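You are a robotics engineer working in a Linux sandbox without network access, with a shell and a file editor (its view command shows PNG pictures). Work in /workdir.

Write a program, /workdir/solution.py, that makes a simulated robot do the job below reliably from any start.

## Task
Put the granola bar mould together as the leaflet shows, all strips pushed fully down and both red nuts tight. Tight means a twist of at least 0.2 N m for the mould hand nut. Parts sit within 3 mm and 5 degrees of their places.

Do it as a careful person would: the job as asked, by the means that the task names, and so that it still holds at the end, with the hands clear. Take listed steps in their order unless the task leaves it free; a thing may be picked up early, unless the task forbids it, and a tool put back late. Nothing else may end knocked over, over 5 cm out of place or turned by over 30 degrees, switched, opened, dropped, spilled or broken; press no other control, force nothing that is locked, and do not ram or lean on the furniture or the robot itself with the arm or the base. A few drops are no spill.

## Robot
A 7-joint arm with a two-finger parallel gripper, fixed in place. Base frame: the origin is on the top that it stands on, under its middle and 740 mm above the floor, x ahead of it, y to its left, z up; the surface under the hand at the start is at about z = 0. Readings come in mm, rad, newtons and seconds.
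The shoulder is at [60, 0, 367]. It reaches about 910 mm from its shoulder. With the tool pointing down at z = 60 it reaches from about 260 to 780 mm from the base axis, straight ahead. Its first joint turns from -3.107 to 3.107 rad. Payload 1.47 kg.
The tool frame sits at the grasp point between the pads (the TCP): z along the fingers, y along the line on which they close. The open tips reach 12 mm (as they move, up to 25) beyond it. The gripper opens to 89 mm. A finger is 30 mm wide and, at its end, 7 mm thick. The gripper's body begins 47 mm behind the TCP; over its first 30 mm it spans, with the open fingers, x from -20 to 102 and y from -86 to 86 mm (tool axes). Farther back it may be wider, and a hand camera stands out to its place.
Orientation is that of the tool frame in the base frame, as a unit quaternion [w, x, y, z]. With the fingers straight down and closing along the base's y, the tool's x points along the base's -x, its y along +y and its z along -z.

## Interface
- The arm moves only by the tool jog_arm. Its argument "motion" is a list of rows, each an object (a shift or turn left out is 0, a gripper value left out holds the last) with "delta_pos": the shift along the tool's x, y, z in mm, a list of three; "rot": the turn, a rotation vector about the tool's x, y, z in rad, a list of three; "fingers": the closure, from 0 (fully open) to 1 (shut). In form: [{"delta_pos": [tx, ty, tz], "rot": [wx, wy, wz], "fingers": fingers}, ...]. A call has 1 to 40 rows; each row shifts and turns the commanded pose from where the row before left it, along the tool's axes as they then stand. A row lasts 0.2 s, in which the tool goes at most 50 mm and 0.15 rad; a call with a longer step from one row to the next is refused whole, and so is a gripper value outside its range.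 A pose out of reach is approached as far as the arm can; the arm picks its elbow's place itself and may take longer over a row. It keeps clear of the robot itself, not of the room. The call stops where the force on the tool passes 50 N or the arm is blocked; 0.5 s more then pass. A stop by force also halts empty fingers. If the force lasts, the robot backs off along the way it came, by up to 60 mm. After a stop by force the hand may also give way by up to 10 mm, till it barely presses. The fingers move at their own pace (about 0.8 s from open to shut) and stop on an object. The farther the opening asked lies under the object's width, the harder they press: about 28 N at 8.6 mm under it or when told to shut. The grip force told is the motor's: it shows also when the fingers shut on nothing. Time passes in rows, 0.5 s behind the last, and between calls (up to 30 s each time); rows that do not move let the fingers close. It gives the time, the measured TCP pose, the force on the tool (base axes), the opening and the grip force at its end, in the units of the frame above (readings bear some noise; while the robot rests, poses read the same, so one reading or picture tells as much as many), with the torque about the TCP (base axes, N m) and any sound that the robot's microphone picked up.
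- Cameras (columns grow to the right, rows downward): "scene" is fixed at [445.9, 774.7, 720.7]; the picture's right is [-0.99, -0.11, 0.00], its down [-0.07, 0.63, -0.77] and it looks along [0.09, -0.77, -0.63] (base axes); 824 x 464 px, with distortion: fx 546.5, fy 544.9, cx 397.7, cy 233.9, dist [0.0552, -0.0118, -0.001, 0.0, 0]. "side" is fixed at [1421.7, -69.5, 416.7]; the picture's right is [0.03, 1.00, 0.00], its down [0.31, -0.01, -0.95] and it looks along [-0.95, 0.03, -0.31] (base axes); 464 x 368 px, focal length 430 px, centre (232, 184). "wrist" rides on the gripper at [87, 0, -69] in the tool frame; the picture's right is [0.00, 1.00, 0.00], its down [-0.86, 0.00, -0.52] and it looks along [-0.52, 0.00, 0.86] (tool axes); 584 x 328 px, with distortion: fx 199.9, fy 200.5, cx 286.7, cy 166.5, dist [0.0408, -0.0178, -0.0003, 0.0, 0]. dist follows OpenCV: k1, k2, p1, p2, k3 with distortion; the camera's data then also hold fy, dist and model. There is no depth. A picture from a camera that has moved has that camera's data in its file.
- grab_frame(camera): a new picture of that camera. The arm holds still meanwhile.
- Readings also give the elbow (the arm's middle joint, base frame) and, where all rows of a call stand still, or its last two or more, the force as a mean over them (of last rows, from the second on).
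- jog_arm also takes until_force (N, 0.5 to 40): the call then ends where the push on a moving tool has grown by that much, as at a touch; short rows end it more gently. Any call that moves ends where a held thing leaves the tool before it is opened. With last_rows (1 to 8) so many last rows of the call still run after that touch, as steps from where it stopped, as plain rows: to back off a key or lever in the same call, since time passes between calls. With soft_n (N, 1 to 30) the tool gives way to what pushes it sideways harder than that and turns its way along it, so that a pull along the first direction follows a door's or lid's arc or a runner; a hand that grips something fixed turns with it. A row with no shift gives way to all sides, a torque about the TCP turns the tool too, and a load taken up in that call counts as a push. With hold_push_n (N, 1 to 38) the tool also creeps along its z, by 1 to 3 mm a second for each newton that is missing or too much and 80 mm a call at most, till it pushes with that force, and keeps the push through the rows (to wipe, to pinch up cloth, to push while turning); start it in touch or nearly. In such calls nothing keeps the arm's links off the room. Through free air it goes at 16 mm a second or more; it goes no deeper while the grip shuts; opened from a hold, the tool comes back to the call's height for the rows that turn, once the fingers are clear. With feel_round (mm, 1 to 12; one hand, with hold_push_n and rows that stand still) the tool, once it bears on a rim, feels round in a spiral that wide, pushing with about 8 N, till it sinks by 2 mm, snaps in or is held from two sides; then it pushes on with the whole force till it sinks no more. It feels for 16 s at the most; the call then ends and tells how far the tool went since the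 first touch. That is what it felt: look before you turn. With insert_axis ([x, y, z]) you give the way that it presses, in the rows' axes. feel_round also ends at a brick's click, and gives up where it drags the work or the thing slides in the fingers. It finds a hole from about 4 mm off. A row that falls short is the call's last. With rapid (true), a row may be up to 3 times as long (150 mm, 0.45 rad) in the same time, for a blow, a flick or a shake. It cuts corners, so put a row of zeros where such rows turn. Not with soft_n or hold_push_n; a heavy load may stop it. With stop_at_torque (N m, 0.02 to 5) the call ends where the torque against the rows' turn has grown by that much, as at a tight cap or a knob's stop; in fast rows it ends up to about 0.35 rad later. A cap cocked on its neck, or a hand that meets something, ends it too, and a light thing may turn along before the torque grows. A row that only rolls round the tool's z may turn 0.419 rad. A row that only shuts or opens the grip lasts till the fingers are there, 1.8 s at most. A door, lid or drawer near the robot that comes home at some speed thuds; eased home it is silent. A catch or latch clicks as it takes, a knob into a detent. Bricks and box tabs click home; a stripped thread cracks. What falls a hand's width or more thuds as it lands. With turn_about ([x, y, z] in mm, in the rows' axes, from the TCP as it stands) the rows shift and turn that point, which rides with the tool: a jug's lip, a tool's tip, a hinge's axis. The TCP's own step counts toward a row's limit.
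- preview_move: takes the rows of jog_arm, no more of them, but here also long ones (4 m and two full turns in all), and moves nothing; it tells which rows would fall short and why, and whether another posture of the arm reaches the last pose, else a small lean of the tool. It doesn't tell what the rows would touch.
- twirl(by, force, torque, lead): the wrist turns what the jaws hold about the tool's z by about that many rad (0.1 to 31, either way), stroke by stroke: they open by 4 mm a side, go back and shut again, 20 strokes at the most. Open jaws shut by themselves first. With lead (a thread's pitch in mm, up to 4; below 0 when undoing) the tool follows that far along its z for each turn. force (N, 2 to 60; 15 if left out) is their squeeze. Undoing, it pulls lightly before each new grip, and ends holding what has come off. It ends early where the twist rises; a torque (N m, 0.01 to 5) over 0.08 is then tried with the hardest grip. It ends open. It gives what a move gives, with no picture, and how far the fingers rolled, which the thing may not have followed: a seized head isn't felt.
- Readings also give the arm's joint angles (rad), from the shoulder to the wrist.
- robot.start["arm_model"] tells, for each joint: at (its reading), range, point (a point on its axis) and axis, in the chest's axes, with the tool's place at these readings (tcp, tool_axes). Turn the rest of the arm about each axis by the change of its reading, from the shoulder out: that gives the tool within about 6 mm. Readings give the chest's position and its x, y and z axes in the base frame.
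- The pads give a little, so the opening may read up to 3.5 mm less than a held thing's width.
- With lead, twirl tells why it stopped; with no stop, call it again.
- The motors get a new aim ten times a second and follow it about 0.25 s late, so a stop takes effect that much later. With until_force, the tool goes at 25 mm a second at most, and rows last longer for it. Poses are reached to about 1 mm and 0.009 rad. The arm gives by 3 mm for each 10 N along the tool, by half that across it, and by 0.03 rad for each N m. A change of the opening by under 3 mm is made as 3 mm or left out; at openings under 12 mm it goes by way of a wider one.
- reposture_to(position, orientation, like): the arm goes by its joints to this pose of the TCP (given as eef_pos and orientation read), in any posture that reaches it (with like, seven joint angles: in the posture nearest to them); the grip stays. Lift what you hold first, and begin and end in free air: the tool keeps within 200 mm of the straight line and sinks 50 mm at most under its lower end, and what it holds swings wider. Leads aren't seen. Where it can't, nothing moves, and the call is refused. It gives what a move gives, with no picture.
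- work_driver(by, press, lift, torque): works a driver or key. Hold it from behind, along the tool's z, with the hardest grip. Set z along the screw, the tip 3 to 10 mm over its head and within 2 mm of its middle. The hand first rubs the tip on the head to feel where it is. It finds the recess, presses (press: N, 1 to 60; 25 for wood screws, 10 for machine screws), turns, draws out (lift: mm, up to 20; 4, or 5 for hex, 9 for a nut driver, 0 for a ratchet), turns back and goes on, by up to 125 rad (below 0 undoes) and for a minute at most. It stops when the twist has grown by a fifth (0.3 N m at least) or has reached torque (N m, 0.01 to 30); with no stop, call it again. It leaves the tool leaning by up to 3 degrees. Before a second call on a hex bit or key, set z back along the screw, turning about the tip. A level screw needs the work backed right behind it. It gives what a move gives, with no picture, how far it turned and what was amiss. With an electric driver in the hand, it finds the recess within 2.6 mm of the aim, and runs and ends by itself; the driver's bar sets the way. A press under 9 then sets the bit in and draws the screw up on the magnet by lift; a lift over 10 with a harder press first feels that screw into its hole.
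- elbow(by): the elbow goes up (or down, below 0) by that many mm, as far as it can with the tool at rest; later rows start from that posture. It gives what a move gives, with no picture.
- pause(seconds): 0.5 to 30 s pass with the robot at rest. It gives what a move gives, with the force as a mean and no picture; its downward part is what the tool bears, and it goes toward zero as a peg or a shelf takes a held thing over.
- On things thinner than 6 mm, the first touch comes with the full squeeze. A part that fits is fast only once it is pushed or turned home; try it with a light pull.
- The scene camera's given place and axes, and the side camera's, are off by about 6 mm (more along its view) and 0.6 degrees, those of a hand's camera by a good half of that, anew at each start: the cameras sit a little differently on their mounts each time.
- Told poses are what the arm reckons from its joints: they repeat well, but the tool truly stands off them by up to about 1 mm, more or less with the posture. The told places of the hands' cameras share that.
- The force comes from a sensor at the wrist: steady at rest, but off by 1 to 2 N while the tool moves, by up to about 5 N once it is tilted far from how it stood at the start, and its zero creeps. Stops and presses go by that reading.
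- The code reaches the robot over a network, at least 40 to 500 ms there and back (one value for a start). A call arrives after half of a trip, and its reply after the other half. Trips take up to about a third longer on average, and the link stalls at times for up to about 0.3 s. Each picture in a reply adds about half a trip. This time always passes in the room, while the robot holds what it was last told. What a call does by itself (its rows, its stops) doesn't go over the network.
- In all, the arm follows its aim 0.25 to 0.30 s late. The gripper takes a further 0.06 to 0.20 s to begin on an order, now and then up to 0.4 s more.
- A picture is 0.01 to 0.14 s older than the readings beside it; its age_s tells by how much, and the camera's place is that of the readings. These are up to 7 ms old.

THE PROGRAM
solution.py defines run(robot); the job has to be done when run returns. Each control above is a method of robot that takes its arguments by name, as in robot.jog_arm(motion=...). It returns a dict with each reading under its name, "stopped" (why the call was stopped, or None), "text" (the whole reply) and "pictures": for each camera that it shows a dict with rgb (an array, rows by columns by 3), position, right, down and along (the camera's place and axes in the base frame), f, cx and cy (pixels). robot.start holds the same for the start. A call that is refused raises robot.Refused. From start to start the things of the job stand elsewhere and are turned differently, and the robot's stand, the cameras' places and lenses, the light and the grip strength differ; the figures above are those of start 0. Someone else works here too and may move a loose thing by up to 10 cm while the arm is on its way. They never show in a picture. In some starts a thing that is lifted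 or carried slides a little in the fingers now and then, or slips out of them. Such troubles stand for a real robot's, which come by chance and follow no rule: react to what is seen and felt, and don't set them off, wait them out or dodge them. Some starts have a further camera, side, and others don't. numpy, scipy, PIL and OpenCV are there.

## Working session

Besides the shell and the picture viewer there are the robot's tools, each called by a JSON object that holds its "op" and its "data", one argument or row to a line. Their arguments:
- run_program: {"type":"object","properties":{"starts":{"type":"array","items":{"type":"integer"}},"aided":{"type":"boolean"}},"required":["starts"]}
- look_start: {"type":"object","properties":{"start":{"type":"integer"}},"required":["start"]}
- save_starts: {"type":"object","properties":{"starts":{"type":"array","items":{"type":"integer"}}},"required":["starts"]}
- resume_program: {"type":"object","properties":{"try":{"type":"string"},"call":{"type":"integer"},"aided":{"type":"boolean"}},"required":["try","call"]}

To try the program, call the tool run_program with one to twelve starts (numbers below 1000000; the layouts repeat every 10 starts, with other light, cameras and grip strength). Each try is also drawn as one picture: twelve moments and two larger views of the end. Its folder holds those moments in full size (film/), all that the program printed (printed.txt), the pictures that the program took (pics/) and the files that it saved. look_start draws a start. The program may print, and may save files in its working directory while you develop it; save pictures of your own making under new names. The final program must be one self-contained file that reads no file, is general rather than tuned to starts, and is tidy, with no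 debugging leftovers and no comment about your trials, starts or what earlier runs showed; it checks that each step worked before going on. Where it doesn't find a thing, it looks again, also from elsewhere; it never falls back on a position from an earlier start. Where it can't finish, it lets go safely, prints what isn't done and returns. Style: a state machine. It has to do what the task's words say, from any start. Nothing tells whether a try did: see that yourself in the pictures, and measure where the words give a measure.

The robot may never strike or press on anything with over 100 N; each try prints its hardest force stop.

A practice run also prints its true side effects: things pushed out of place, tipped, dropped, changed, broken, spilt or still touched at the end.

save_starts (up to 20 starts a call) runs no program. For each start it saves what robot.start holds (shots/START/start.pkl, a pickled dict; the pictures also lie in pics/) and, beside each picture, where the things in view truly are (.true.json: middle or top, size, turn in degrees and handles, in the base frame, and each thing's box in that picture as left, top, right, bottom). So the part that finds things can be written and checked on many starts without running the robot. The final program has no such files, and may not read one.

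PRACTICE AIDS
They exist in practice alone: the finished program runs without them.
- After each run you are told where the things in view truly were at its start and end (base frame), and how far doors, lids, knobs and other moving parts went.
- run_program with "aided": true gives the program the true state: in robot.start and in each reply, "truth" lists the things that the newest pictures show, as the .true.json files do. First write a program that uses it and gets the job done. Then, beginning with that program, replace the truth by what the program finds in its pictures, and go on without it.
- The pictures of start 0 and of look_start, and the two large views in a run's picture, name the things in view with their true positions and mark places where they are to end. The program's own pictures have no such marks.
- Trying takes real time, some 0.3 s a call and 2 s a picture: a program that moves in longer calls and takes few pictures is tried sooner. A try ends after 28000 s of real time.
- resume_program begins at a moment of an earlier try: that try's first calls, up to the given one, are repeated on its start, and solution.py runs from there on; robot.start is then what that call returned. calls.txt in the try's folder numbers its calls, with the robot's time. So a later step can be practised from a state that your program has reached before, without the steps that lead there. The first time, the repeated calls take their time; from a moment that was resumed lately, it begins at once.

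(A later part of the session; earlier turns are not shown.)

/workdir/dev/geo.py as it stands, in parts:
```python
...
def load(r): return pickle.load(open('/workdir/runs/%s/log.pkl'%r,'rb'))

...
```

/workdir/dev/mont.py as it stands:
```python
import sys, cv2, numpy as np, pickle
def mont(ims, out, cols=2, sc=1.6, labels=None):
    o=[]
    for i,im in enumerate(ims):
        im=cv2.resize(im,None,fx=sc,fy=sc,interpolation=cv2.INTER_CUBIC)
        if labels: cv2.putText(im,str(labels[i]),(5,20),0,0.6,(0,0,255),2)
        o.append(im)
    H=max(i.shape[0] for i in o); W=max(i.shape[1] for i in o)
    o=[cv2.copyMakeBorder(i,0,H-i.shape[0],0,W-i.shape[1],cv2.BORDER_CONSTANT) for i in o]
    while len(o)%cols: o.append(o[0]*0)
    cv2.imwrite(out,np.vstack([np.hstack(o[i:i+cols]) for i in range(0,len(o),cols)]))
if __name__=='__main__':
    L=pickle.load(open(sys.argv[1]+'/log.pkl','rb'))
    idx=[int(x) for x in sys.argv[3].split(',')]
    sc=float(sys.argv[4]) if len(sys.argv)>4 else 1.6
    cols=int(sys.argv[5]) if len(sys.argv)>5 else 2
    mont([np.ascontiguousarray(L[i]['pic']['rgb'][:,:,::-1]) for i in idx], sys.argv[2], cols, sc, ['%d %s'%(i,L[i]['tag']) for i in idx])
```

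{"op": "run_program", "data": {
  "starts": [1,2,3,4,15,6],
  "aided": true
}}

```text
start 1: the program ran to its end; ended at 450 s after 270 calls; force stops 0; side effects: none; picture: runs/012_start1/film.png
truly, at the start (base frame, mm): end wall middle [796.0, -198.0, 19.0], turned 130.0 degrees; bar divider middle [772.0, -218.0, 19.0], turned 130.0 degrees; end wall middle [748.0, -237.0, 19.0], turned 130.0 degrees; bar divider middle [724.0, -257.0, 19.0], turned 130.0 degrees; bar divider middle [700.0, -277.0, 19.0], turned 130.0 degrees; bar divider middle [676.0, -297.0, 19.0], turned 130.0 degrees; long rail middle [652.0, -316.0, 22.0], turned 130.0 degrees; long rail middle [628.0, -336.0, 22.0], turned 130.0 degrees; long rail middle [605.0, -356.0, 22.0], turned 130.0 degrees; pressing plate middle [301.0, 189.0, 21.0], turned 138.0 degrees; clamp bar middle [216.0, 118.0, 20.0], turned 138.0 degrees; mould hand nut middle [400.0, 231.0, 14.0], turned 138.0 degrees; mould hand nut middle [334.0, 292.0, 14.0], turned 138.0 degrees; bar mould leaflet middle [295.0, -279.0, 133.0], turned 134.0 degrees; bar mould slab middle [463.0, -74.0, 53.0], turned 135.0 degrees; bar mould parts tray middle [700.0, -277.0, 7.0], turned 130.0 degrees
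truly, at the end (base frame, mm): end wall middle [523.0, -134.0, 37.0], turned -135.0 degrees; bar divider middle [499.0, -109.0, 37.0], turned -135.0 degrees; end wall middle [404.0, -15.0, 37.0], turned -135.0 degrees; bar divider middle [476.0, -86.0, 37.0], turned -135.0 degrees; bar divider middle [452.0, -62.0, 37.0], turned -135.0 degrees; bar divider middle [429.0, -39.0, 37.0], turned -135.0 degrees; long rail middle [501.0, -38.0, 34.0], turned 135.0 degrees; long rail middle [464.0, -74.0, 34.0], turned 135.0 degrees; long rail middle [427.0, -111.0, 34.0], turned 135.0 degrees; pressing plate middle [465.0, -74.0, 62.0], turned 135.0 degrees; clamp bar middle [464.0, -74.0, 83.0], turned 135.0 degrees; mould hand nut middle [540.0, -151.0, 104.0], turned 137.0 degrees; mould hand nut middle [386.0, 3.0, 104.0], turned 135.0 degrees; bar mould slab middle [463.0, -74.0, 53.0], turned 135.0 degrees; bar mould parts tray middle [700.0, -277.0, 7.0], turned 130.0 degrees; bar mould leaflet middle [295.0, -279.0, 133.0], turned 134.0 degrees

   AFTER [-0.3   0.57 37.  ] -135.0 0
JOB pressing plate [301.0, 189.0, 21.0]
   elbow 130 [0.058, -0.295, 0.717, 2.796, 0.035, 0.562, 1.508] [10.8, 32.1, 658.9]
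   HAND pressing plate held [ 0.29  0.09 25.5 ] yaw 138.0 tilt 0 [4.0, 37.0] w 21.9 27.8
   HAND pressing plate lifted [ 0.62 -0.06 25.9 ] yaw 138.0 tilt 0 [137.0, 171.0] w 21.9 27.7
   HAND pressing plate above [ 0.51 -0.52 29.8 ] yaw 135.0 tilt 0 [133.0, 167.0] w 21.9 27.9
   HAND pressing plate hover [ 0.3   0.68 29.7 ] yaw 135.0 tilt 0 [57.0, 91.0] w 21.9 28.0
   depth left 3.6
   HAND pressing plate in [ 0.47 -0.69 29.1 ] yaw 135.0 tilt 0 [45.0, 78.0] w 21.9 28.2
   AFTER [-1.41 -0.85 62.  ] 135.0 0
JOB clamp bar [216.0, 118.0, 20.0]
   HAND clamp bar held [-31.11   0.06  14.74] yaw 138.0 tilt 0 [16.0, 24.0] w 26.0 27.7
   HAND clamp bar lifted [-31.09  -0.53  14.12] yaw 138.0 tilt 0 [161.0, 170.0] w 26.0 27.7
   HAND clamp bar above [-31.68  -0.04  14.6 ] yaw 135.0 tilt 0 [161.0, 169.0] w 26.0 28.3
   HAND clamp bar hover [-31.16   0.3   14.96] yaw 135.0 tilt 0 [115.0, 124.0] w 26.0 28.3
   depth left -0.2
   HAND clamp bar in [-30.86  -0.31  14.54] yaw 135.0 tilt 0 [79.0, 87.0] w 26.0 27.5
   AFTER [-0.71 -0.14 83.  ] 135.0 0
JOB mould hand nut [334.0, 292.0, 14.0]
   elbow -89 [2.73, -0.26, -1.866, 2.419, -0.632, 0.766, 2.129] [163.0, 10.0, 646.0]
   HAND mould hand nut held [-0.04  0.01 22.8 ] yaw 137.0 tilt 0 [4.0, 24.0] w 26.0 27.8
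   HAND mould hand nut lifted [ 0.95  0.   22.5 ] yaw 137.0 tilt 0 [147.0, 167.0] w 26.0 27.9
   HAND mould hand nut above [ 0.03 -0.35 22.8 ] yaw 137.0 tilt 0 [147.0, 167.0] w 26.0 28.0
   HAND mould hand nut hover [ 0.71 -0.29 22.4 ] yaw 137.0 tilt 0 [115.0, 135.0] w 26.0 28.2
   depth left 10.5
   HAND mould hand nut in [ 0.59 -0.49 22.3 ] yaw 137.0 tilt 0 [105.0, 125.0] w 26.0 28.3
   AFTER [ -0.11   0.57 104.  ] 135.0 0
JOB mould hand nut [400.0, 231.0, 14.0]
   elbow -147 [2.557, -0.248, -1.908, 2.428, -0.658, 0.712, 1.941] [161.0, -8.1, 647.1]
   HAND mould hand nut held [-0.21 -0.35 23.1 ] yaw 137.0 tilt 0 [4.0, 24.0] w 26.0 28.6
   HAND mould hand nut lifted [-0.21  0.64 22.8 ] yaw 137.0 tilt 0 [147.0, 167.0] w 26.0 28.2
   HAND mould hand nut above [-0.43 -0.56 23.2 ] yaw 137.0 tilt 0 [147.0, 167.0] w 26.0 27.7
   HAND mould hand nut hover [-0.56  0.57 22.9 ] yaw 137.0 tilt 0 [114.0, 134.0] w 26.0 27.7
   depth left -0.2
   HAND mould hand nut in [-0.75  0.44 22.9 ] yaw 137.0 tilt 0 [94.0, 114.0] w 26.0 27.8
   AFTER [  0.11   0.57 104.  ] 137.0 0

start 2: the program ran to its end; ended at 390 s after 271 calls; force stops 0; side effects: none; picture: runs/012_start2/film.png
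truly, at the start (base frame, mm): end wall middle [769.0, -154.0, 19.0], turned 140.0 degrees; bar divider middle [749.0, -178.0, 19.0], turned 140.0 degrees; end wall middle [729.0, -201.0, 19.0], turned 140.0 degrees; bar divider middle [708.0, -225.0, 19.0], turned 140.0 degrees; bar divider middle [688.0, -249.0, 19.0], turned 140.0 degrees; bar divider middle [668.0, -272.0, 19.0], turned 140.0 degrees; long rail middle [648.0, -296.0, 22.0], turned 140.0 degrees; long rail middle [628.0, -319.0, 22.0], turned 140.0 degrees; long rail middle [608.0, -343.0, 22.0], turned 140.0 degrees; pressing plate middle [306.0, 165.0, 21.0], turned 123.0 degrees; clamp bar middle [205.0, 118.0, 20.0], turned 123.0 degrees; mould hand nut middle [412.0, 181.0, 14.0], turned 123.0 degrees; mould hand nut middle [363.0, 257.0, 14.0], turned 123.0 degrees; bar mould leaflet middle [289.0, -258.0, 133.0], turned 134.0 degrees; bar mould slab middle [463.0, -74.0, 53.0], turned 135.0 degrees
truly, at the end (base frame, mm): end wall middle [523.0, -133.0, 37.0], turned -135.0 degrees; bar divider middle [499.0, -109.0, 37.0], turned -135.0 degrees; end wall middle [404.0, -15.0, 37.0], turned -135.0 degrees; bar divider middle [476.0, -86.0, 37.0], turned -135.0 degrees; bar divider middle [452.0, -62.0, 37.0], turned -135.0 degrees; bar divider middle [429.0, -39.0, 37.0], turned -135.0 degrees; long rail middle [501.0, -37.0, 34.0], turned 135.0 degrees; long rail middle [464.0, -74.0, 34.0], turned 135.0 degrees; long rail middle [427.0, -111.0, 34.0], turned 135.0 degrees; pressing plate middle [464.0, -74.0, 62.0], turned 135.0 degrees; clamp bar middle [464.0, -73.0, 83.0], turned 135.0 degrees; mould hand nut middle [540.0, -151.0, 104.0], turned 125.0 degrees; mould hand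 nut middle [386.0, 3.0, 104.0], turned 128.0 degrees; bar mould slab middle [463.0, -74.0, 53.0], turned 135.0 degrees; bar mould parts tray middle [688.0, -249.0, 7.0], turned 140.0 degrees; bar mould leaflet middle [289.0, -258.0, 133.0], turned 134.0 degrees
9 [0.052, -0.333, 0.663, 2.838, 0.052, 0.559, 1.426] [1.0, 29.0, 657.0]
   HAND pressing plate held [-0.63  0.   25.3 ] yaw 123.0 tilt 0 [4.0, 37.0] w 22.0 24.9
   HAND pressing plate lifted [-0.53 -0.1  26.3 ] yaw 123.0 tilt 0 [138.0, 171.0] w 22.0 24.9
   HAND pressing plate above [-0.05 -0.07 26.  ] yaw 135.0 tilt 0 [137.0, 171.0] w 22.0 24.7
   HAND pressing plate hover [-0.38 -0.43 26.2 ] yaw 135.0 tilt 0 [60.0, 94.0] w 22.0 24.5
   depth left 0.1
   HAND pressing plate in [-0.95  0.28 25.4 ] yaw 135.0 tilt 0 [45.0, 78.0] w 22.0 25.3
   AFTER [-0.71 -0.14 62.  ] 135.0 0
JOB clamp bar [205.0, 118.0, 20.0]
   elbow -71 [0.791, -0.834, -0.281, 3.164, -0.529, 0.826, 1.756] [-59.0, -139.9, 601.0]
   HAND clamp bar held [-31.01   0.12  14.85] yaw 123.0 tilt 0 [16.0, 24.0] w 26.0 25.0
   HAND clamp bar lifted [-31.98  -0.03  14.66] yaw 123.0 tilt 0 [161.0, 169.0] w 26.0 24.3
   HAND clamp bar above [-31.67   0.6   14.91] yaw 135.0 tilt 0 [160.0, 168.0] w 26.0 24.9
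   HAND clamp bar hover [-31.52  -0.22  14.63] yaw 135.0 tilt 0 [115.0, 123.0] w 26.0 25.1
   depth left -0.4
   HAND clamp bar in [-31.45  -0.43  14.43] yaw 135.0 tilt 0 [79.0, 87.0] w 26.0 24.4
   AFTER [-0.   -0.85 83.  ] 135.0 0
JOB mould hand nut [363.0, 257.0, 14.0]
   elbow -151 [2.663, -0.147, -1.918, 2.47, -0.513, 0.677, 1.939] [136.8, 16.0, 653.9]
   HAND mould hand nut held [ 0.89  0.41 22.2 ] yaw 123.0 tilt 0 [4.0, 24.0] w 26.8 24.8
   HAND mould hand nut lifted [ 0.25 -0.09 22.2 ] yaw 123.0 tilt 0 [148.0, 168.0] w 26.8 25.4
   HAND mould hand nut above [ 0.04 -0.44 22.5 ] yaw 123.0 tilt 0 [148.0, 168.0] w 26.8 25.4
   HAND mould hand nut hover [ 0.68  0.19 22.  ] yaw 123.0 tilt 0 [114.0, 134.0] w 26.8 25.0
   depth left 10.6
   HAND mould hand nut in [ 0.75  0.27 21.8 ] yaw 123.0 tilt 0 [105.0, 125.0] w 26.8 25.0
   AFTER [ -0.11   0.57 104.  ] 128.0 0
JOB mould hand nut [412.0, 181.0, 14.0]
   elbow -131 [2.208, -0.239, -1.695, 2.499, -0.679, 0.679, 1.836] [146.9, -30.0, 650.0]
   HAND mould hand nut held [-0.7  -0.13 22.4 ] yaw 123.0 tilt 0 [4.0, 24.0] w 26.8 25.0
   HAND mould hand nut lifted [-0.35 -0.07 22.  ] yaw 123.0 tilt 0 [148.0, 168.0] w 26.8 25.1
   HAND mould hand nut above [-1.08 -0.25 22.3 ] yaw 124.0 tilt 0 [148.0, 168.0] w 26.8 25.1
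   HAND mould hand nut hover [-0.72 -0.04 21.8 ] yaw 124.0 tilt 0 [115.0, 135.0] w 26.8 25.0
   depth left 0.1
   HAND mould hand nut in [-0.63  0.11 22.5 ] yaw 125.0 tilt 0 [94.0, 114.0] w 26.8 25.3
   AFTER [  0.11   0.57 104.  ] 125.0 0

start 3: the program ran to its end; ended at 330 s after 271 calls; force stops 0; side effects: none; picture: runs/012_start3/film.png
truly, at the start (base frame, mm): end wall middle [797.0, -187.0, 19.0], turned 133.0 degrees; bar divider middle [774.0, -208.0, 19.0], turned 133.0 degrees; end wall middle [751.0, -229.0, 19.0], turned 133.0 degrees; bar divider middle [729.0, -250.0, 19.0], turned 133.0 degrees; bar divider middle [706.0, -271.0, 19.0], turned 133.0 degrees; bar divider middle [683.0, -293.0, 19.0], turned 133.0 degrees; long rail middle [660.0, -314.0, 22.0], turned 133.0 degrees; long rail middle [638.0, -335.0, 22.0], turned 133.0 degrees; long rail middle [615.0, -356.0, 22.0], turned 133.0 degrees; pressing plate middle [295.0, 159.0, 21.0], turned 134.0 degrees; clamp bar middle [205.0, 94.0, 20.0], turned 134.0 degrees; mould hand nut middle [396.0, 195.0, 14.0], turned 134.0 degrees; mould hand nut middle [334.0, 259.0, 14.0], turned 134.0 degrees; bar mould leaflet middle [306.0, -295.0, 133.0], turned 130.0 degrees; bar mould slab middle [463.0, -74.0, 53.0], turned 135.0 degrees; bar mould parts tray middle [706.0, -271.0, 7.0], turned 133.0 degrees
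truly, at the end (base frame, mm): end wall middle [523.0, -133.0, 37.0], turned -135.0 degrees; bar divider middle [498.0, -108.0, 37.0], turned -135.0 degrees; end wall middle [404.0, -14.0, 37.0], turned -135.0 degrees; bar divider middle [475.0, -85.0, 37.0], turned -135.0 degrees; bar divider middle [452.0, -62.0, 37.0], turned -135.0 degrees; bar divider middle [429.0, -39.0, 37.0], turned -135.0 degrees; long rail middle [500.0, -37.0, 34.0], turned 135.0 degrees; long rail middle [463.0, -74.0, 34.0], turned 135.0 degrees; long rail middle [427.0, -110.0, 34.0], turned 135.0 degrees; pressing plate middle [464.0, -73.0, 62.0], turned 135.0 degrees; clamp bar middle [464.0, -74.0, 83.0], turned 135.0 degrees; mould hand nut middle [540.0, -151.0, 104.0], turned 135.0 degrees; mould hand nut middle [386.0, 3.0, 104.0], turned 135.0 degrees; bar mould slab middle [463.0, -74.0, 53.0], turned 135.0 degrees; bar mould parts tray middle [706.0, -271.0, 7.0], turned 133.0 degrees; bar mould leaflet middle [306.0, -295.0, 133.0], turned 130.0 degrees
134 [0.023, -0.403, 0.724, 2.873, 0.171, 0.571, 1.351] [-19.0, 33.1, 652.1]
   HAND pressing plate held [-1.04 -0.39 25.8 ] yaw 134.0 tilt 0 [4.0, 37.0] w 22.1 22.7
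   HAND pressing plate lifted [-0.09 -0.16 26.8 ] yaw 134.0 tilt 0 [138.0, 171.0] w 22.1 22.8
   HAND pressing plate above [-0.54 -0.18 31.1 ] yaw 135.0 tilt 0 [132.0, 166.0] w 22.1 23.2
   HAND pressing plate hover [-0.69 -0.19 31.3 ] yaw 135.0 tilt 0 [55.0, 89.0] w 22.1 22.9
   depth left 4.8
   HAND pressing plate in [-0.55 -0.9  30.6 ] yaw 135.0 tilt 0 [45.0, 78.0] w 22.1 23.3
   AFTER [-0.   -0.85 62.  ] 135.0 0
JOB clamp bar [205.0, 94.0, 20.0]
   elbow -133 [0.906, -0.953, -0.588, 3.161, -0.808, 0.97, 1.833] [-48.8, -185.8, 572.0]
   HAND clamp bar held [-32.29  -0.75  15.29] yaw 134.0 tilt 0 [16.0, 24.0] w 26.0 22.5
   HAND clamp bar lifted [-32.08  -0.82  15.09] yaw 134.0 tilt 0 [160.0, 169.0] w 26.0 22.9
   HAND clamp bar above [-31.67   0.01  15.57] yaw 135.0 tilt 0 [159.0, 169.0] w 26.0 23.1
   HAND clamp bar hover [-31.86  -0.21  15.36] yaw 135.0 tilt 0 [115.0, 123.0] w 26.0 23.0
   depth left 3.1
   HAND clamp bar in [-31.62   0.12  16.14] yaw 135.0 tilt 1 [79.0, 92.0] w 26.0 22.6
   AFTER [-0.71 -0.14 83.  ] 135.0 0
JOB mould hand nut [334.0, 259.0, 14.0]
   elbow -143 [2.361, -0.18, -1.569, 2.522, -0.562, 0.698, 2.03] [134.2, 0.9, 654.9]
   HAND mould hand nut held [-0.7   0.17 22.8 ] yaw 135.0 tilt 0 [4.0, 24.0] w 25.6 22.9
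   HAND mould hand nut lifted [ 0.07 -0.36 22.8 ] yaw 135.0 tilt 0 [147.0, 167.0] w 25.6 22.4
   HAND mould hand nut above [-0.07  0.2  23.3 ] yaw 135.0 tilt 0 [146.0, 167.0] w 25.6 22.8
   HAND mould hand nut hover [-0.08  0.07 22.2 ] yaw 135.0 tilt 0 [113.0, 134.0] w 25.6 22.2
   depth left 10.9
   HAND mould hand nut in [ 0.36 -0.6  22.69] yaw 135.0 tilt 0 [105.0, 125.0] w 25.6 22.9
   AFTER [ -0.11   0.57 104.  ] 135.0 0
JOB mould hand nut [396.0, 195.0, 14.0]
   elbow -139 [2.175, -0.122, -1.613, 2.534, -0.522, 0.62, 1.782] [125.0, -1.1, 658.1]
   HAND mould hand nut held [ 1.39  0.05 23.2 ] yaw 134.0 tilt 0 [4.0, 24.0] w 25.6 23.3
   HAND mould hand nut lifted [ 1.74  0.12 23.5 ] yaw 134.0 tilt 0 [147.0, 167.0] w 25.6 22.7
   HAND mould hand nut above [ 1.95 -0.8  23.5 ] yaw 134.0 tilt 0 [146.0, 166.0] w 25.6 23.5
   HAND mould hand nut hover [ 1.67 -0.09 23.3 ] yaw 134.0 tilt 0 [114.0, 134.0] w 25.6 23.1
   depth left 11.6
   HAND mould hand nut in [ 1.92 -0.46 22.79] yaw 134.0 tilt 0 [106.0, 126.0] w 25.6 23.6
   AFTER [  0.11   0.57 104.  ] 135.0 0

start 4: the program ran to its end; ended at 325 s after 270 calls; force stops 0; side effects: none; picture: runs/012_start4/film.png
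truly, at the start (base frame, mm): end wall middle [779.0, -160.0, 19.0], turned 137.0 degrees; bar divider middle [758.0, -183.0, 19.0], turned 137.0 degrees; end wall middle [736.0, -205.0, 19.0], turned 137.0 degrees; bar divider middle [715.0, -228.0, 19.0], turned 137.0 degrees; bar divider middle [694.0, -250.0, 19.0], turned 137.0 degrees; bar divider middle [673.0, -273.0, 19.0], turned 137.0 degrees; long rail middle [651.0, -296.0, 22.0], turned 137.0 degrees; long rail middle [630.0, -318.0, 22.0], turned 137.0 degrees; long rail middle [609.0, -341.0, 22.0], turned 137.0 degrees; pressing plate middle [303.0, 154.0, 21.0], turned 137.0 degrees; clamp bar middle [216.0, 85.0, 20.0], turned 137.0 degrees; mould hand nut middle [403.0, 195.0, 14.0], turned 137.0 degrees; mould hand nut middle [337.0, 257.0, 14.0], turned 137.0 degrees; bar mould slab middle [463.0, -74.0, 53.0], turned 135.0 degrees; bar mould fittings tray middle [278.0, 150.0, 8.0], turned 137.0 degrees; bar mould leaflet middle [303.0, -283.0, 133.0], turned 133.0 degrees
truly, at the end (base frame, mm): end wall middle [523.0, -133.0, 37.0], turned -135.0 degrees; bar divider middle [499.0, -109.0, 37.0], turned -135.0 degrees; end wall middle [404.0, -14.0, 37.0], turned -135.0 degrees; bar divider middle [476.0, -85.0, 37.0], turned -135.0 degrees; bar divider middle [452.0, -62.0, 37.0], turned -135.0 degrees; bar divider middle [429.0, -39.0, 37.0], turned -135.0 degrees; long rail middle [500.0, -37.0, 34.0], turned 135.0 degrees; long rail middle [463.0, -74.0, 34.0], turned 135.0 degrees; long rail middle [427.0, -111.0, 34.0], turned 135.0 degrees; pressing plate middle [464.0, -73.0, 62.0], turned 135.0 degrees; clamp bar middle [464.0, -73.0, 83.0], turned 135.0 degrees; mould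 hand nut middle [540.0, -151.0, 104.0], turned 135.0 degrees; mould hand nut middle [386.0, 3.0, 104.0], turned 134.0 degrees; bar mould slab middle [463.0, -74.0, 53.0], turned 135.0 degrees; bar mould parts tray middle [694.0, -250.0, 7.0], turned 137.0 degrees; bar mould leaflet middle [303.0, -283.0, 133.0], turned 133.0 degrees
 AFTER [-1.   -0.14 37.  ] -135.0 0
JOB pressing plate [303.0, 154.0, 21.0]
   elbow 128 [0.093, -0.354, 0.602, 2.866, 0.042, 0.552, 1.417] [-3.0, 24.0, 657.2]
   HAND pressing plate held [-0.59  0.03 26.3 ] yaw 137.0 tilt 0 [4.0, 37.0] w 21.8 28.3
   HAND pressing plate lifted [-0.7  -0.21 26.2 ] yaw 137.0 tilt 0 [137.0, 170.0] w 21.8 28.0
   HAND pressing plate above [-0.48 -0.14 27.1 ] yaw 135.0 tilt 0 [136.0, 170.0] w 21.8 27.9
   HAND pressing plate hover [-1.   -0.31 26.6 ] yaw 135.0 tilt 0 [61.0, 95.0] w 21.8 27.9
   depth left 0.0
   HAND pressing plate in [-0.93 -0.1  26.3 ] yaw 135.0 tilt 0 [45.0, 78.0] w 21.8 27.6
   AFTER [-0.   -0.85 62.  ] 135.0 0
JOB clamp bar [216.0, 85.0, 20.0]
   elbow -91 [0.698, -0.857, -0.403, 3.161, -0.642, 0.836, 1.653] [-72.1, -138.1, 595.0]
   HAND clamp bar held [-31.91  -0.26  14.68] yaw 137.0 tilt 0 [16.0, 24.0] w 25.9 27.6
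   HAND clamp bar lifted [-32.28  -0.62  14.92] yaw 137.0 tilt 0 [161.0, 169.0] w 25.9 27.7
   HAND clamp bar above [-32.78  -0.59  14.7 ] yaw 135.0 tilt 0 [161.0, 170.0] w 25.9 28.1
   HAND clamp bar hover [-32.23  -0.24  13.83] yaw 135.0 tilt 0 [115.0, 124.0] w 25.9 27.5
   depth left 4.2
   HAND clamp bar in [-32.38  -0.38  13.93] yaw 135.0 tilt 0 [84.0, 92.0] w 25.9 28.0
   AFTER [-0.   -0.85 83.  ] 135.0 0
JOB mould hand nut [337.0, 257.0, 14.0]
   HAND mould hand nut held [-0.39 -0.29 23.  ] yaw 136.0 tilt 0 [4.0, 24.0] w 25.5 27.5
   HAND mould hand nut lifted [-0.38 -0.3  23.  ] yaw 136.0 tilt 0 [147.0, 167.0] w 25.5 27.9
   HAND mould hand nut above [ 0.18 -0.58 23.  ] yaw 136.0 tilt 0 [147.0, 167.0] w 25.5 27.9
   HAND mould hand nut hover [-0.24 -0.16 22.9 ] yaw 136.0 tilt 0 [114.0, 134.0] w 25.5 28.4
   depth left 11.1
   HAND mould hand nut in [-0.38 -0.16 23.1 ] yaw 136.0 tilt 0 [105.0, 125.0] w 25.5 27.5
   AFTER [ -0.11   0.57 104.  ] 134.0 0
JOB mould hand nut [403.0, 195.0, 14.0]
   elbow -124 [2.283, -0.173, -1.724, 2.506, -0.585, 0.651, 1.817] [137.1, -10.1, 654.0]
   HAND mould hand nut held [-0.41  0.04 22.8 ] yaw 136.0 tilt 0 [4.0, 24.0] w 25.5 27.7
   HAND mould hand nut lifted [-0.51  0.3  22.4 ] yaw 136.0 tilt 0 [147.0, 167.0] w 25.5 27.7
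   HAND mould hand nut above [-0.82 -0.33 23.  ] yaw 135.0 tilt 0 [147.0, 167.0] w 25.5 27.7
   HAND mould hand nut hover [-0.04 -0.26 22.2 ] yaw 135.0 tilt 0 [115.0, 135.0] w 25.5 27.9
   depth left -0.1
   HAND mould hand nut in [-0.63 -0.06 22.7 ] yaw 135.0 tilt 0 [94.0, 114.0] w 25.5 28.2
   AFTER [  0.11   0.57 104.  ] 135.0 0

start 15: the program ran to its end; ended at 421 s after 268 calls; force stops 0; side effects: none; picture: runs/012_start15/film.png
truly, at the start (base frame, mm): end wall middle [782.0, -162.0, 19.0], turned 137.0 degrees; bar divider middle [761.0, -184.0, 19.0], turned 137.0 degrees; end wall middle [740.0, -207.0, 19.0], turned 137.0 degrees; bar divider middle [718.0, -230.0, 19.0], turned 137.0 degrees; bar divider middle [697.0, -252.0, 19.0], turned 137.0 degrees; bar divider middle [676.0, -275.0, 19.0], turned 137.0 degrees; long rail middle [655.0, -298.0, 22.0], turned 137.0 degrees; long rail middle [634.0, -321.0, 22.0], turned 137.0 degrees; long rail middle [613.0, -343.0, 22.0], turned 137.0 degrees; pressing plate middle [323.0, 175.0, 21.0], turned 140.0 degrees; clamp bar middle [240.0, 101.0, 20.0], turned 140.0 degrees; mould hand nut middle [420.0, 220.0, 14.0], turned 140.0 degrees; mould hand nut middle [352.0, 278.0, 14.0], turned 140.0 degrees; bar mould leaflet middle [319.0, -264.0, 133.0], turned 135.0 degrees; bar mould slab middle [463.0, -74.0, 53.0], turned 135.0 degrees; bar mould parts tray middle [697.0, -252.0, 7.0], turned 137.0 degrees
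truly, at the end (base frame, mm): end wall middle [523.0, -133.0, 37.0], turned -135.0 degrees; bar divider middle [498.0, -109.0, 37.0], turned -135.0 degrees; end wall middle [404.0, -14.0, 37.0], turned -135.0 degrees; bar divider middle [476.0, -84.0, 52.0], turned -135.0 degrees; bar divider middle [452.0, -62.0, 37.0], turned -135.0 degrees; bar divider middle [428.0, -39.0, 37.0], turned -135.0 degrees; long rail middle [500.0, -37.0, 34.0], turned 135.0 degrees; long rail middle [463.0, -74.0, 34.0], turned 135.0 degrees; long rail middle [426.0, -111.0, 34.0], turned 135.0 degrees; pressing plate middle [462.0, -72.0, 74.0], turned 136.0 degrees; clamp bar middle [463.0, -73.0, 95.0], turned 135.0 degrees; mould hand nut middle [539.0, -149.0, 121.0], turned 138.0 degrees; mould hand nut middle [386.0, 3.0, 104.0], turned 136.0 degrees; bar mould slab middle [463.0, -74.0, 53.0], turned 135.0 degrees; bar mould leaflet middle [319.0, -264.0, 133.0], turned 135.0 degrees; bar mould parts tray middle [699.0, -251.0, 7.0], turned 137.0 degrees
52.0] w 4.9 26.7
   AFTER [-0.3   0.57 37.  ] -135.0 0
JOB pressing plate [323.0, 175.0, 21.0]
   elbow 130 [-0.075, -0.281, 0.777, 2.782, 0.03, 0.543, 1.443] [18.1, 39.9, 658.8]
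   HAND pressing plate held [ 0.34 -0.3  25.6 ] yaw 140.0 tilt 0 [4.0, 37.0] w 22.0 28.1
   HAND pressing plate lifted [ 0.21  0.09 26.7 ] yaw 140.0 tilt 0 [137.0, 170.0] w 22.0 27.4
   HAND pressing plate above [ 0.36  0.01 25.9 ] yaw 135.0 tilt 0 [136.0, 170.0] w 22.0 27.2
   HAND pressing plate hover [ 0.68 -0.09 25.9 ] yaw 135.0 tilt 0 [60.0, 94.0] w 22.0 28.0
   depth left 14.7
   HAND pressing plate in [-0.09 -0.02 26.3 ] yaw 135.0 tilt 0 [59.0, 93.0] w 22.0 28.0
   AFTER [ 1.41 -0.85 74.  ] 136.0 8
JOB clamp bar [240.0, 101.0, 20.0]
   HAND clamp bar held [-31.55  -0.13  14.68] yaw 140.0 tilt 0 [16.0, 24.0] w 25.9 28.1
   HAND clamp bar lifted [-31.39  -0.07  14.72] yaw 140.0 tilt 0 [160.0, 170.0] w 25.9 28.4
   HAND clamp bar above [-31.47  -0.25  14.3 ] yaw 135.0 tilt 0 [161.0, 170.0] w 25.9 27.9
   HAND clamp bar hover [-31.85  -0.17  13.64] yaw 135.0 tilt 0 [115.0, 124.0] w 25.9 28.0
   depth left 13.1
   HAND clamp bar in [-31.71   0.31  14.64] yaw 135.0 tilt 0 [92.0, 101.0] w 25.9 28.1
   AFTER [ 0.71 -0.14 95.  ] 135.0 6
JOB mould hand nut [352.0, 278.0, 14.0]
   HAND mould hand nut held [-0.09 -0.11 23.1 ] yaw 139.0 tilt 0 [4.0, 24.0] w 25.9 28.0
   HAND mould hand nut lifted [ 0.33  0.26 23.9 ] yaw 139.0 tilt 0 [147.0, 167.0] w 25.9 27.7
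   HAND mould hand nut above [ 0.04  0.12 23.8 ] yaw 139.0 tilt 0 [145.0, 165.0] w 25.9 27.4
   HAND mould hand nut hover [-0.31 -0.09 23.1 ] yaw 139.0 tilt 0 [114.0, 134.0] w 25.9 28.1
   depth left 0.7
   HAND mould hand nut in [-0.24  0.55 23.8 ] yaw 137.0 tilt 0 [94.0, 114.0] w 25.9 27.8
   AFTER [ -0.11   0.57 104.  ] 136.0 0
JOB mould hand nut [420.0, 220.0, 14.0]
   HAND mould hand nut held [ 0.83  0.38 23.3 ] yaw 139.0 tilt 0 [4.0, 24.0] w 25.9 27.6
   HAND mould hand nut lifted [-0.04  0.02 23.8 ] yaw 139.0 tilt 0 [146.0, 166.0] w 25.9 27.9
   HAND mould hand nut above [-0.31 -0.22 22.9 ] yaw 139.0 tilt 0 [147.0, 167.0] w 25.9 27.7
   HAND mould hand nut hover [ 0.1  -0.12 23.2 ] yaw 139.0 tilt 0 [114.0, 134.0] w 25.9 28.2
   depth left 11.8
   HAND mould hand nut in [ 0.32 -0.15 23.1 ] yaw 138.0 tilt 2 [105.0, 126.0] w 25.9 28.3
   NEW after {'name': 'pressing plate', 'centre': [462.0, -72.0, 74.0], 'size': [180.0, 120.0, 33.0], 'yaw': 136.0, 'tilt': 6, 'foot_top_z': [48.0, 100.0]}
   AFTER [  2.23  -0.14 121.  ] 138.0 6

start 6: the program ran to its end; ended at 344 s after 264 calls; force stops 0; side effects: none; picture: runs/012_start6/film.png
truly, at the start (base frame, mm): end wall middle [783.0, -182.0, 19.0], turned 129.0 degrees; bar divider middle [758.0, -202.0, 19.0], turned 129.0 degrees; end wall middle [734.0, -221.0, 19.0], turned 129.0 degrees; bar divider middle [710.0, -241.0, 19.0], turned 129.0 degrees; bar divider middle [686.0, -260.0, 19.0], turned 129.0 degrees; bar divider middle [662.0, -280.0, 19.0], turned 129.0 degrees; long rail middle [638.0, -299.0, 22.0], turned 129.0 degrees; long rail middle [614.0, -319.0, 22.0], turned 129.0 degrees; long rail middle [590.0, -338.0, 22.0], turned 129.0 degrees; pressing plate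 middle [297.0, 158.0, 21.0], turned 141.0 degrees; clamp bar middle [217.0, 82.0, 20.0], turned 141.0 degrees; mould hand nut middle [394.0, 207.0, 14.0], turned 141.0 degrees; mould hand nut middle [324.0, 263.0, 14.0], turned 141.0 degrees; bar mould leaflet middle [305.0, -273.0, 133.0], turned 135.0 degrees; bar mould slab middle [463.0, -74.0, 53.0], turned 135.0 degrees; bar mould parts tray middle [686.0, -260.0, 7.0], turned 129.0 degrees
truly, at the end (base frame, mm): end wall middle [523.0, -133.0, 37.0], turned -135.0 degrees; bar divider middle [499.0, -110.0, 37.0], turned -135.0 degrees; end wall middle [404.0, -15.0, 37.0], turned -135.0 degrees; bar divider middle [476.0, -86.0, 37.0], turned -135.0 degrees; bar divider middle [453.0, -63.0, 37.0], turned -135.0 degrees; bar divider middle [659.0, -273.0, 19.0], turned 129.0 degrees; long rail middle [501.0, -38.0, 34.0], turned 135.0 degrees; long rail middle [464.0, -74.0, 34.0], turned 135.0 degrees; long rail middle [427.0, -111.0, 34.0], turned 135.0 degrees; pressing plate middle [466.0, -74.0, 62.0], turned 135.0 degrees; clamp bar middle [464.0, -73.0, 83.0], turned 135.0 degrees; mould hand nut middle [540.0, -151.0, 104.0], turned 137.0 degrees; mould hand nut middle [386.0, 3.0, 104.0], turned 139.0 degrees; bar mould slab middle [463.0, -74.0, 53.0], turned 135.0 degrees; bar mould parts tray middle [687.0, -259.0, 7.0], turned 129.0 degrees; bar mould leaflet middle [305.0, -273.0, 133.0], turned 135.0 degrees
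 654.0]
   HAND pressing plate held [-0.07 -0.06 26.2 ] yaw 141.0 tilt 0 [4.0, 37.0] w 22.1 27.5
   HAND pressing plate lifted [ 0.02 -0.19 26.5 ] yaw 141.0 tilt 0 [137.0, 171.0] w 22.1 28.4
   HAND pressing plate above [-0.09 -0.2  26.5 ] yaw 135.0 tilt 0 [136.0, 170.0] w 22.1 27.8
   NEW hover {'name': 'bar divider', 'centre': [499.0, -109.0, 37.0], 'size': [132.0, 5.0, 30.0], 'yaw': -135.0, 'tilt': 3, 'foot_top_z': [22.0, 52.0]}
   HAND pressing plate hover [ 0.12 -0.27 26.6 ] yaw 135.0 tilt 0 [60.0, 95.0] w 22.1 28.2
   depth left -0.3
   HAND pressing plate in [ 0.53 -0.34 25.9 ] yaw 135.0 tilt 0 [45.0, 78.0] w 22.1 27.9
   AFTER [-2.12 -1.56 62.  ] 135.0 0
JOB clamp bar [217.0, 82.0, 20.0]
   elbow -93 [0.703, -0.848, -0.424, 3.157, -0.665, 0.833, 1.66] [-69.9, -138.0, 597.2]
   HAND clamp bar held [-32.25  -0.01  15.64] yaw 141.0 tilt 0 [16.0, 24.0] w 26.0 27.9
   HAND clamp bar lifted [-32.39  -0.67  15.14] yaw 141.0 tilt 0 [161.0, 169.0] w 26.0 28.4
   HAND clamp bar above [-33.28  -0.13  15.56] yaw 135.0 tilt 0 [161.0, 170.0] w 26.0 27.8
   HAND clamp bar hover [-31.88  -0.08  15.82] yaw 135.0 tilt 0 [115.0, 124.0] w 26.0 28.1
   depth left -0.4
   HAND clamp bar in [-32.7   -0.68  15.24] yaw 135.0 tilt 0 [79.0, 87.0] w 26.0 27.6
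   AFTER [-0.   -0.85 83.  ] 135.0 0
JOB mould hand nut [324.0, 263.0, 14.0]
   HAND mould hand nut held [ 0.28  0.28 22.3 ] yaw 141.0 tilt 0 [4.0, 24.0] w 26.5 28.0
   HAND mould hand nut lifted [-0.49 -0.07 22.2 ] yaw 141.0 tilt 0 [148.0, 168.0] w 26.5 28.1
   HAND mould hand nut above [ 0.71 -0.28 22.1 ] yaw 141.0 tilt 0 [148.0, 168.0] w 26.5 27.9
   HAND mould hand nut hover [ 0.57 -0.28 22.2 ] yaw 141.0 tilt 0 [114.0, 134.0] w 26.5 27.8
   depth left 10.6
   HAND mould hand nut in [ 0.71 -0.38 21.9 ] yaw 140.0 tilt 0 [105.0, 125.0] w 26.5 27.7
   AFTER [ -0.11   0.57 104.  ] 139.0 0
JOB mould hand nut [394.0, 207.0, 14.0]
   elbow -137 [2.382, -0.103, -1.785, 2.519, -0.483, 0.618, 1.778] [125.1, 9.0, 657.0]
   HAND mould hand nut held [-0.37  0.59 23.  ] yaw 141.0 tilt 0 [4.0, 24.0] w 26.5 27.9
   HAND mould hand nut lifted [-0.16 -0.47 22.9 ] yaw 141.0 tilt 0 [147.0, 167.0] w 26.5 27.8
   HAND mould hand nut above [-0.19 -0.41 22.7 ] yaw 140.0 tilt 0 [147.0, 167.0] w 26.5 27.2
   HAND mould hand nut hover [-0.47 -0.41 23.4 ] yaw 140.0 tilt 0 [114.0, 134.0] w 26.5 27.5
   depth left 10.4
   HAND mould hand nut in [ 0.31  0.08 22.4 ] yaw 140.0 tilt 0 [105.0, 125.0] w 26.5 28.0
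   AFTER [  0.11   0.57 104.  ] 137.0 0
```

```bash
cd /workdir; cat > dev/an1.py <<'EOF'
import sys,re,glob,numpy as np
for r in sys.argv[1:]:
    print('==',r); h0=None; job=None
    for l in open(r+'/printed.txt'):
        if l.startswith('JOB'): job=l.strip(); h0=None
        m=re.match(r'\s+HAND (.*) (held|lifted|above|hover|in) \[(.*?)\] yaw (\S+) tilt (\S+) \[(.*?)\]',l)
        if m:
            p=np.array(m.group(3).split(),float); ft=[float(x) for x in m.group(6).split(',')]
            if h0 is None: h0=p; hh=ft[1]-ft[0]
            elif np.linalg.norm(p-h0)>2.2 or abs(ft[1]-ft[0]-hh)>2.5: print('  slide',job,m.group(2),(p-h0).round(1),'tilt',m.group(5),'dh',ft[1]-ft[0]-hh); h0=p; hh=ft[1]-ft[0]
        elif 'LOST' in l or 'NEW' in l or 'heard' in l or 'stopped' in l or l.startswith('[{'): print('  ',l.strip()[:330])
        elif 'depth left' in l and abs(float(l.split()[-1]))>1.5 and 'nut' not in job: print('  ',job,l.strip())
EOF
python3 dev/an1.py runs/012_*
```

```text
== runs/012_start1
  slide JOB bar divider [724.0, -257.0, 19.0] above [ 0.2 -0.1  2.4] tilt 2 dh 6.0
  slide JOB bar divider [724.0, -257.0, 19.0] in [-0.   0.1 -1.7] tilt 0 dh -6.0
  slide JOB pressing plate [301.0, 189.0, 21.0] above [ 0.2 -0.6  4.3] tilt 0 dh 1.0
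   JOB pressing plate [301.0, 189.0, 21.0] depth left 3.6
== runs/012_start15
  slide JOB long rail [655.0, -298.0, 22.0] hover [0.1 0.5 2.4] tilt 4 dh 14.0
  slide JOB long rail [655.0, -298.0, 22.0] in [-0.6 -0.3 -1. ] tilt 0 dh -14.0
   JOB bar divider [718.0, -230.0, 19.0] depth left 14.4
   JOB pressing plate [323.0, 175.0, 21.0] depth left 14.7
   JOB clamp bar [240.0, 101.0, 20.0] depth left 13.1
   NEW after {'name': 'pressing plate', 'centre': [462.0, -72.0, 74.0], 'size': [180.0, 120.0, 33.0], 'yaw': 136.0, 'tilt': 6, 'foot_top_z': [48.0, 100.0]}
== runs/012_start2
   NEW held {'name': 'sprouter parts tray', 'centre': [555.0, -562.0, -189.0], 'size': [260.0, 300.0, 11.0], 'yaw': 135.0, 'tilt': 0, 'foot_top_z': [-195.0, -184.0]}
  slide JOB long rail [628.0, -319.0, 22.0] lifted [0.2 0.2 6.2] tilt 3 dh 11.0
   JOB long rail [628.0, -319.0, 22.0] depth left 6.9
  slide JOB long rail [628.0, -319.0, 22.0] in [ 0.3 -0.6 -1.3] tilt 1 dh -6.0
  slide JOB bar divider [688.0, -249.0, 19.0] above [-0.9  0.4  0.4] tilt 4 dh 11.0
  slide JOB bar divider [688.0, -249.0, 19.0] in [ 0.2 -0.4 -1.5] tilt 0 dh -11.0
  slide JOB bar divider [749.0, -178.0, 19.0] above [-0.1  0.5  2.5] tilt 1 dh 1.0
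  slide JOB bar divider [749.0, -178.0, 19.0] in [-0.3  0.3 -1. ] tilt 0 dh -3.0
== runs/012_start3
  slide JOB long rail [615.0, -356.0, 22.0] lifted [-0.1  0.5 -0.2] tilt 1 dh 3.0
  slide JOB long rail [615.0, -356.0, 22.0] in [0.5 0.1 0.1] tilt 0 dh -3.0
  slide JOB long rail [638.0, -335.0, 22.0] lifted [ 0.4 -0.1 11.7] tilt 0 dh 1.0
   JOB long rail [638.0, -335.0, 22.0] depth left 12.2
  slide JOB end wall [751.0, -229.0, 19.0] lifted [ 0.2 -0.1  1.8] tilt 2 dh 5.0
  slide JOB end wall [751.0, -229.0, 19.0] above [-0.7  0.1  2.3] tilt 5 dh 6.0
  slide JOB end wall [751.0, -229.0, 19.0] hover [-0.5  0.   1.6] tilt 8 dh 7.0
   JOB end wall [751.0, -229.0, 19.0] depth left 13.9
  slide JOB end wall [797.0, -187.0, 19.0] hover [-0.3  1.   2.1] tilt 3 dh 7.0
  slide JOB end wall [797.0, -187.0, 19.0] in [ 0.5 -0.7 -1.1] tilt 0 dh -7.0
  slide JOB pressing plate [295.0, 159.0, 21.0] above [0.5 0.2 5.3] tilt 0 dh 1.0
   JOB pressing plate [295.0, 159.0, 21.0] depth left 4.8
   JOB clamp bar [205.0, 94.0, 20.0] depth left 3.1
  slide JOB clamp bar [205.0, 94.0, 20.0] in [0.7 0.9 0.9] tilt 1 dh 5.0
== runs/012_start4
  slide JOB long rail [651.0, -296.0, 22.0] hover [0.3 0.2 0.2] tilt 1 dh 4.0
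  slide JOB long rail [651.0, -296.0, 22.0] in [ 0.1  0.3 -0.3] tilt 0 dh -4.0
   JOB end wall [736.0, -205.0, 19.0] depth left 11.1
   JOB clamp bar [216.0, 85.0, 20.0] depth left 4.2
== runs/012_start6
   JOB long rail [638.0, -299.0, 22.0] depth left 6.4
   go [ 643.9 -256.7  179.2] err [-0.83  0.11 -0.8 ] [-0.69 -1.44 -0.75] F [-0.2, 0.0, 0.0] T [0.01, -0.01, 0.0] w 0.0 22.7 t 162.5 stopped in row 5: the held thing left the tool; the commanded pose is now the measured one [('stopped in row 5', 'the held thing left the tool; the commanded pose is now the measured one')]
   LOST bar divider at [ 643.9 -256.7  179.2] stopped in row 5: the held thing left the tool; the commanded pose is now the measured one
   NEW lost {'name': 'bar divider', 'centre': [659.0, -273.0, 19.0], 'size': [132.0, 5.0, 30.0], 'yaw': 129.0, 'tilt': 0, 'foot_top_z': [4.0, 34.0]}
   [{'name': 'bar divider', 'centre': [759.0, -201.0, 19.0], 'size': [132.0, 5.0, 30.0], 'yaw': 129.0, 'tilt': 0, 'foot_top_z': [4.0, 34.0]}, {'name': 'bar divider', 'centre': [711.0, -240.0, 19.0], 'size': [132.0, 5.0, 30.0], 'yaw': 129.0, 'tilt': 0, 'foot_top_z': [4.0, 34.0]}, {'name': 'bar divider', 'centre': [687.0, -260.0, 19.
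   JOB bar divider [758.0, -202.0, 19.0] depth left 14.7
   NEW hover {'name': 'bar divider', 'centre': [499.0, -109.0, 37.0], 'size': [132.0, 5.0, 30.0], 'yaw': -135.0, 'tilt': 3, 'foot_top_z': [22.0, 52.0]}
```

```bash
cd /workdir; grep -n -B4 -A3 LOST runs/012_start6/printed.txt | cut -c1-200; python3 -c "
import pickle
L=pickle.load(open('runs/012_start6/log.pkl','rb'))
print([(i,e['tag']) for i,e in enumerate(L) if e['tag']=='lost'])
i=[i for i,e in enumerate(L) if e['tag']=='lost'][0]
import os; os.system('python3 dev/mont.py runs/012_start6 v/a.png %d,%d,%d,%d 1 2'%(i-2,i-1,i,i+1))
"; awk '$2>155 && $2<168' runs/012_start6/calls.txt
```

```text
40-   AFTER [-2.06 -0.14 37.  ] -135.0 0
41-JOB bar divider [662.0, -280.0, 19.0]
42-   HAND bar divider held [28.26 -0.7  23.35] yaw 129.0 tilt 0 [4.0, 34.0] w 4.8 26.0
43-go [ 643.9 -256.7  179.2] err [-0.83  0.11 -0.8 ] [-0.69 -1.44 -0.75] F [-0.2, 0.0, 0.0] T [0.01, -0.01, 0.0] w 0.0 22.7 t 162.5 stopped in row 5: the held thing left the tool; the commanded pose i
44:   LOST bar divider at [ 643.9 -256.7  179.2] stopped in row 5: the held thing left the tool; the commanded pose is now the measured one
45-   NEW lost {'name': 'bar divider', 'centre': [659.0, -273.0, 19.0], 'size': [132.0, 5.0, 30.0], 'yaw': 129.0, 'tilt': 0, 'foot_top_z': [4.0, 34.0]}
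46-[{'name': 'bar divider', 'centre': [759.0, -201.0, 19.0], 'size': [132.0, 5.0, 30.0], 'yaw': 129.0, 'tilt': 0, 'foot_top_z': [4.0, 34.0]}, {'name': 'bar divider', 'centre': [711.0, -240.0, 19.0], '
47-JOB bar divider [686.0, -260.0, 19.0]
[(52, 'lost'), (53, 'lost')]
117 155.6 s jog_arm
118 155.8 s grab_frame
119 158.0 s jog_arm
120 159.3 s jog_arm
121 159.4 s grab_frame
122 161.0 s jog_arm
123 162.5 s jog_arm
124 164.2 s jog_arm
125 165.5 s jog_arm
126 165.6 s grab_frame
127 165.9 s grab_frame
128 167.5 s jog_arm
129 167.6 s grab_frame
```

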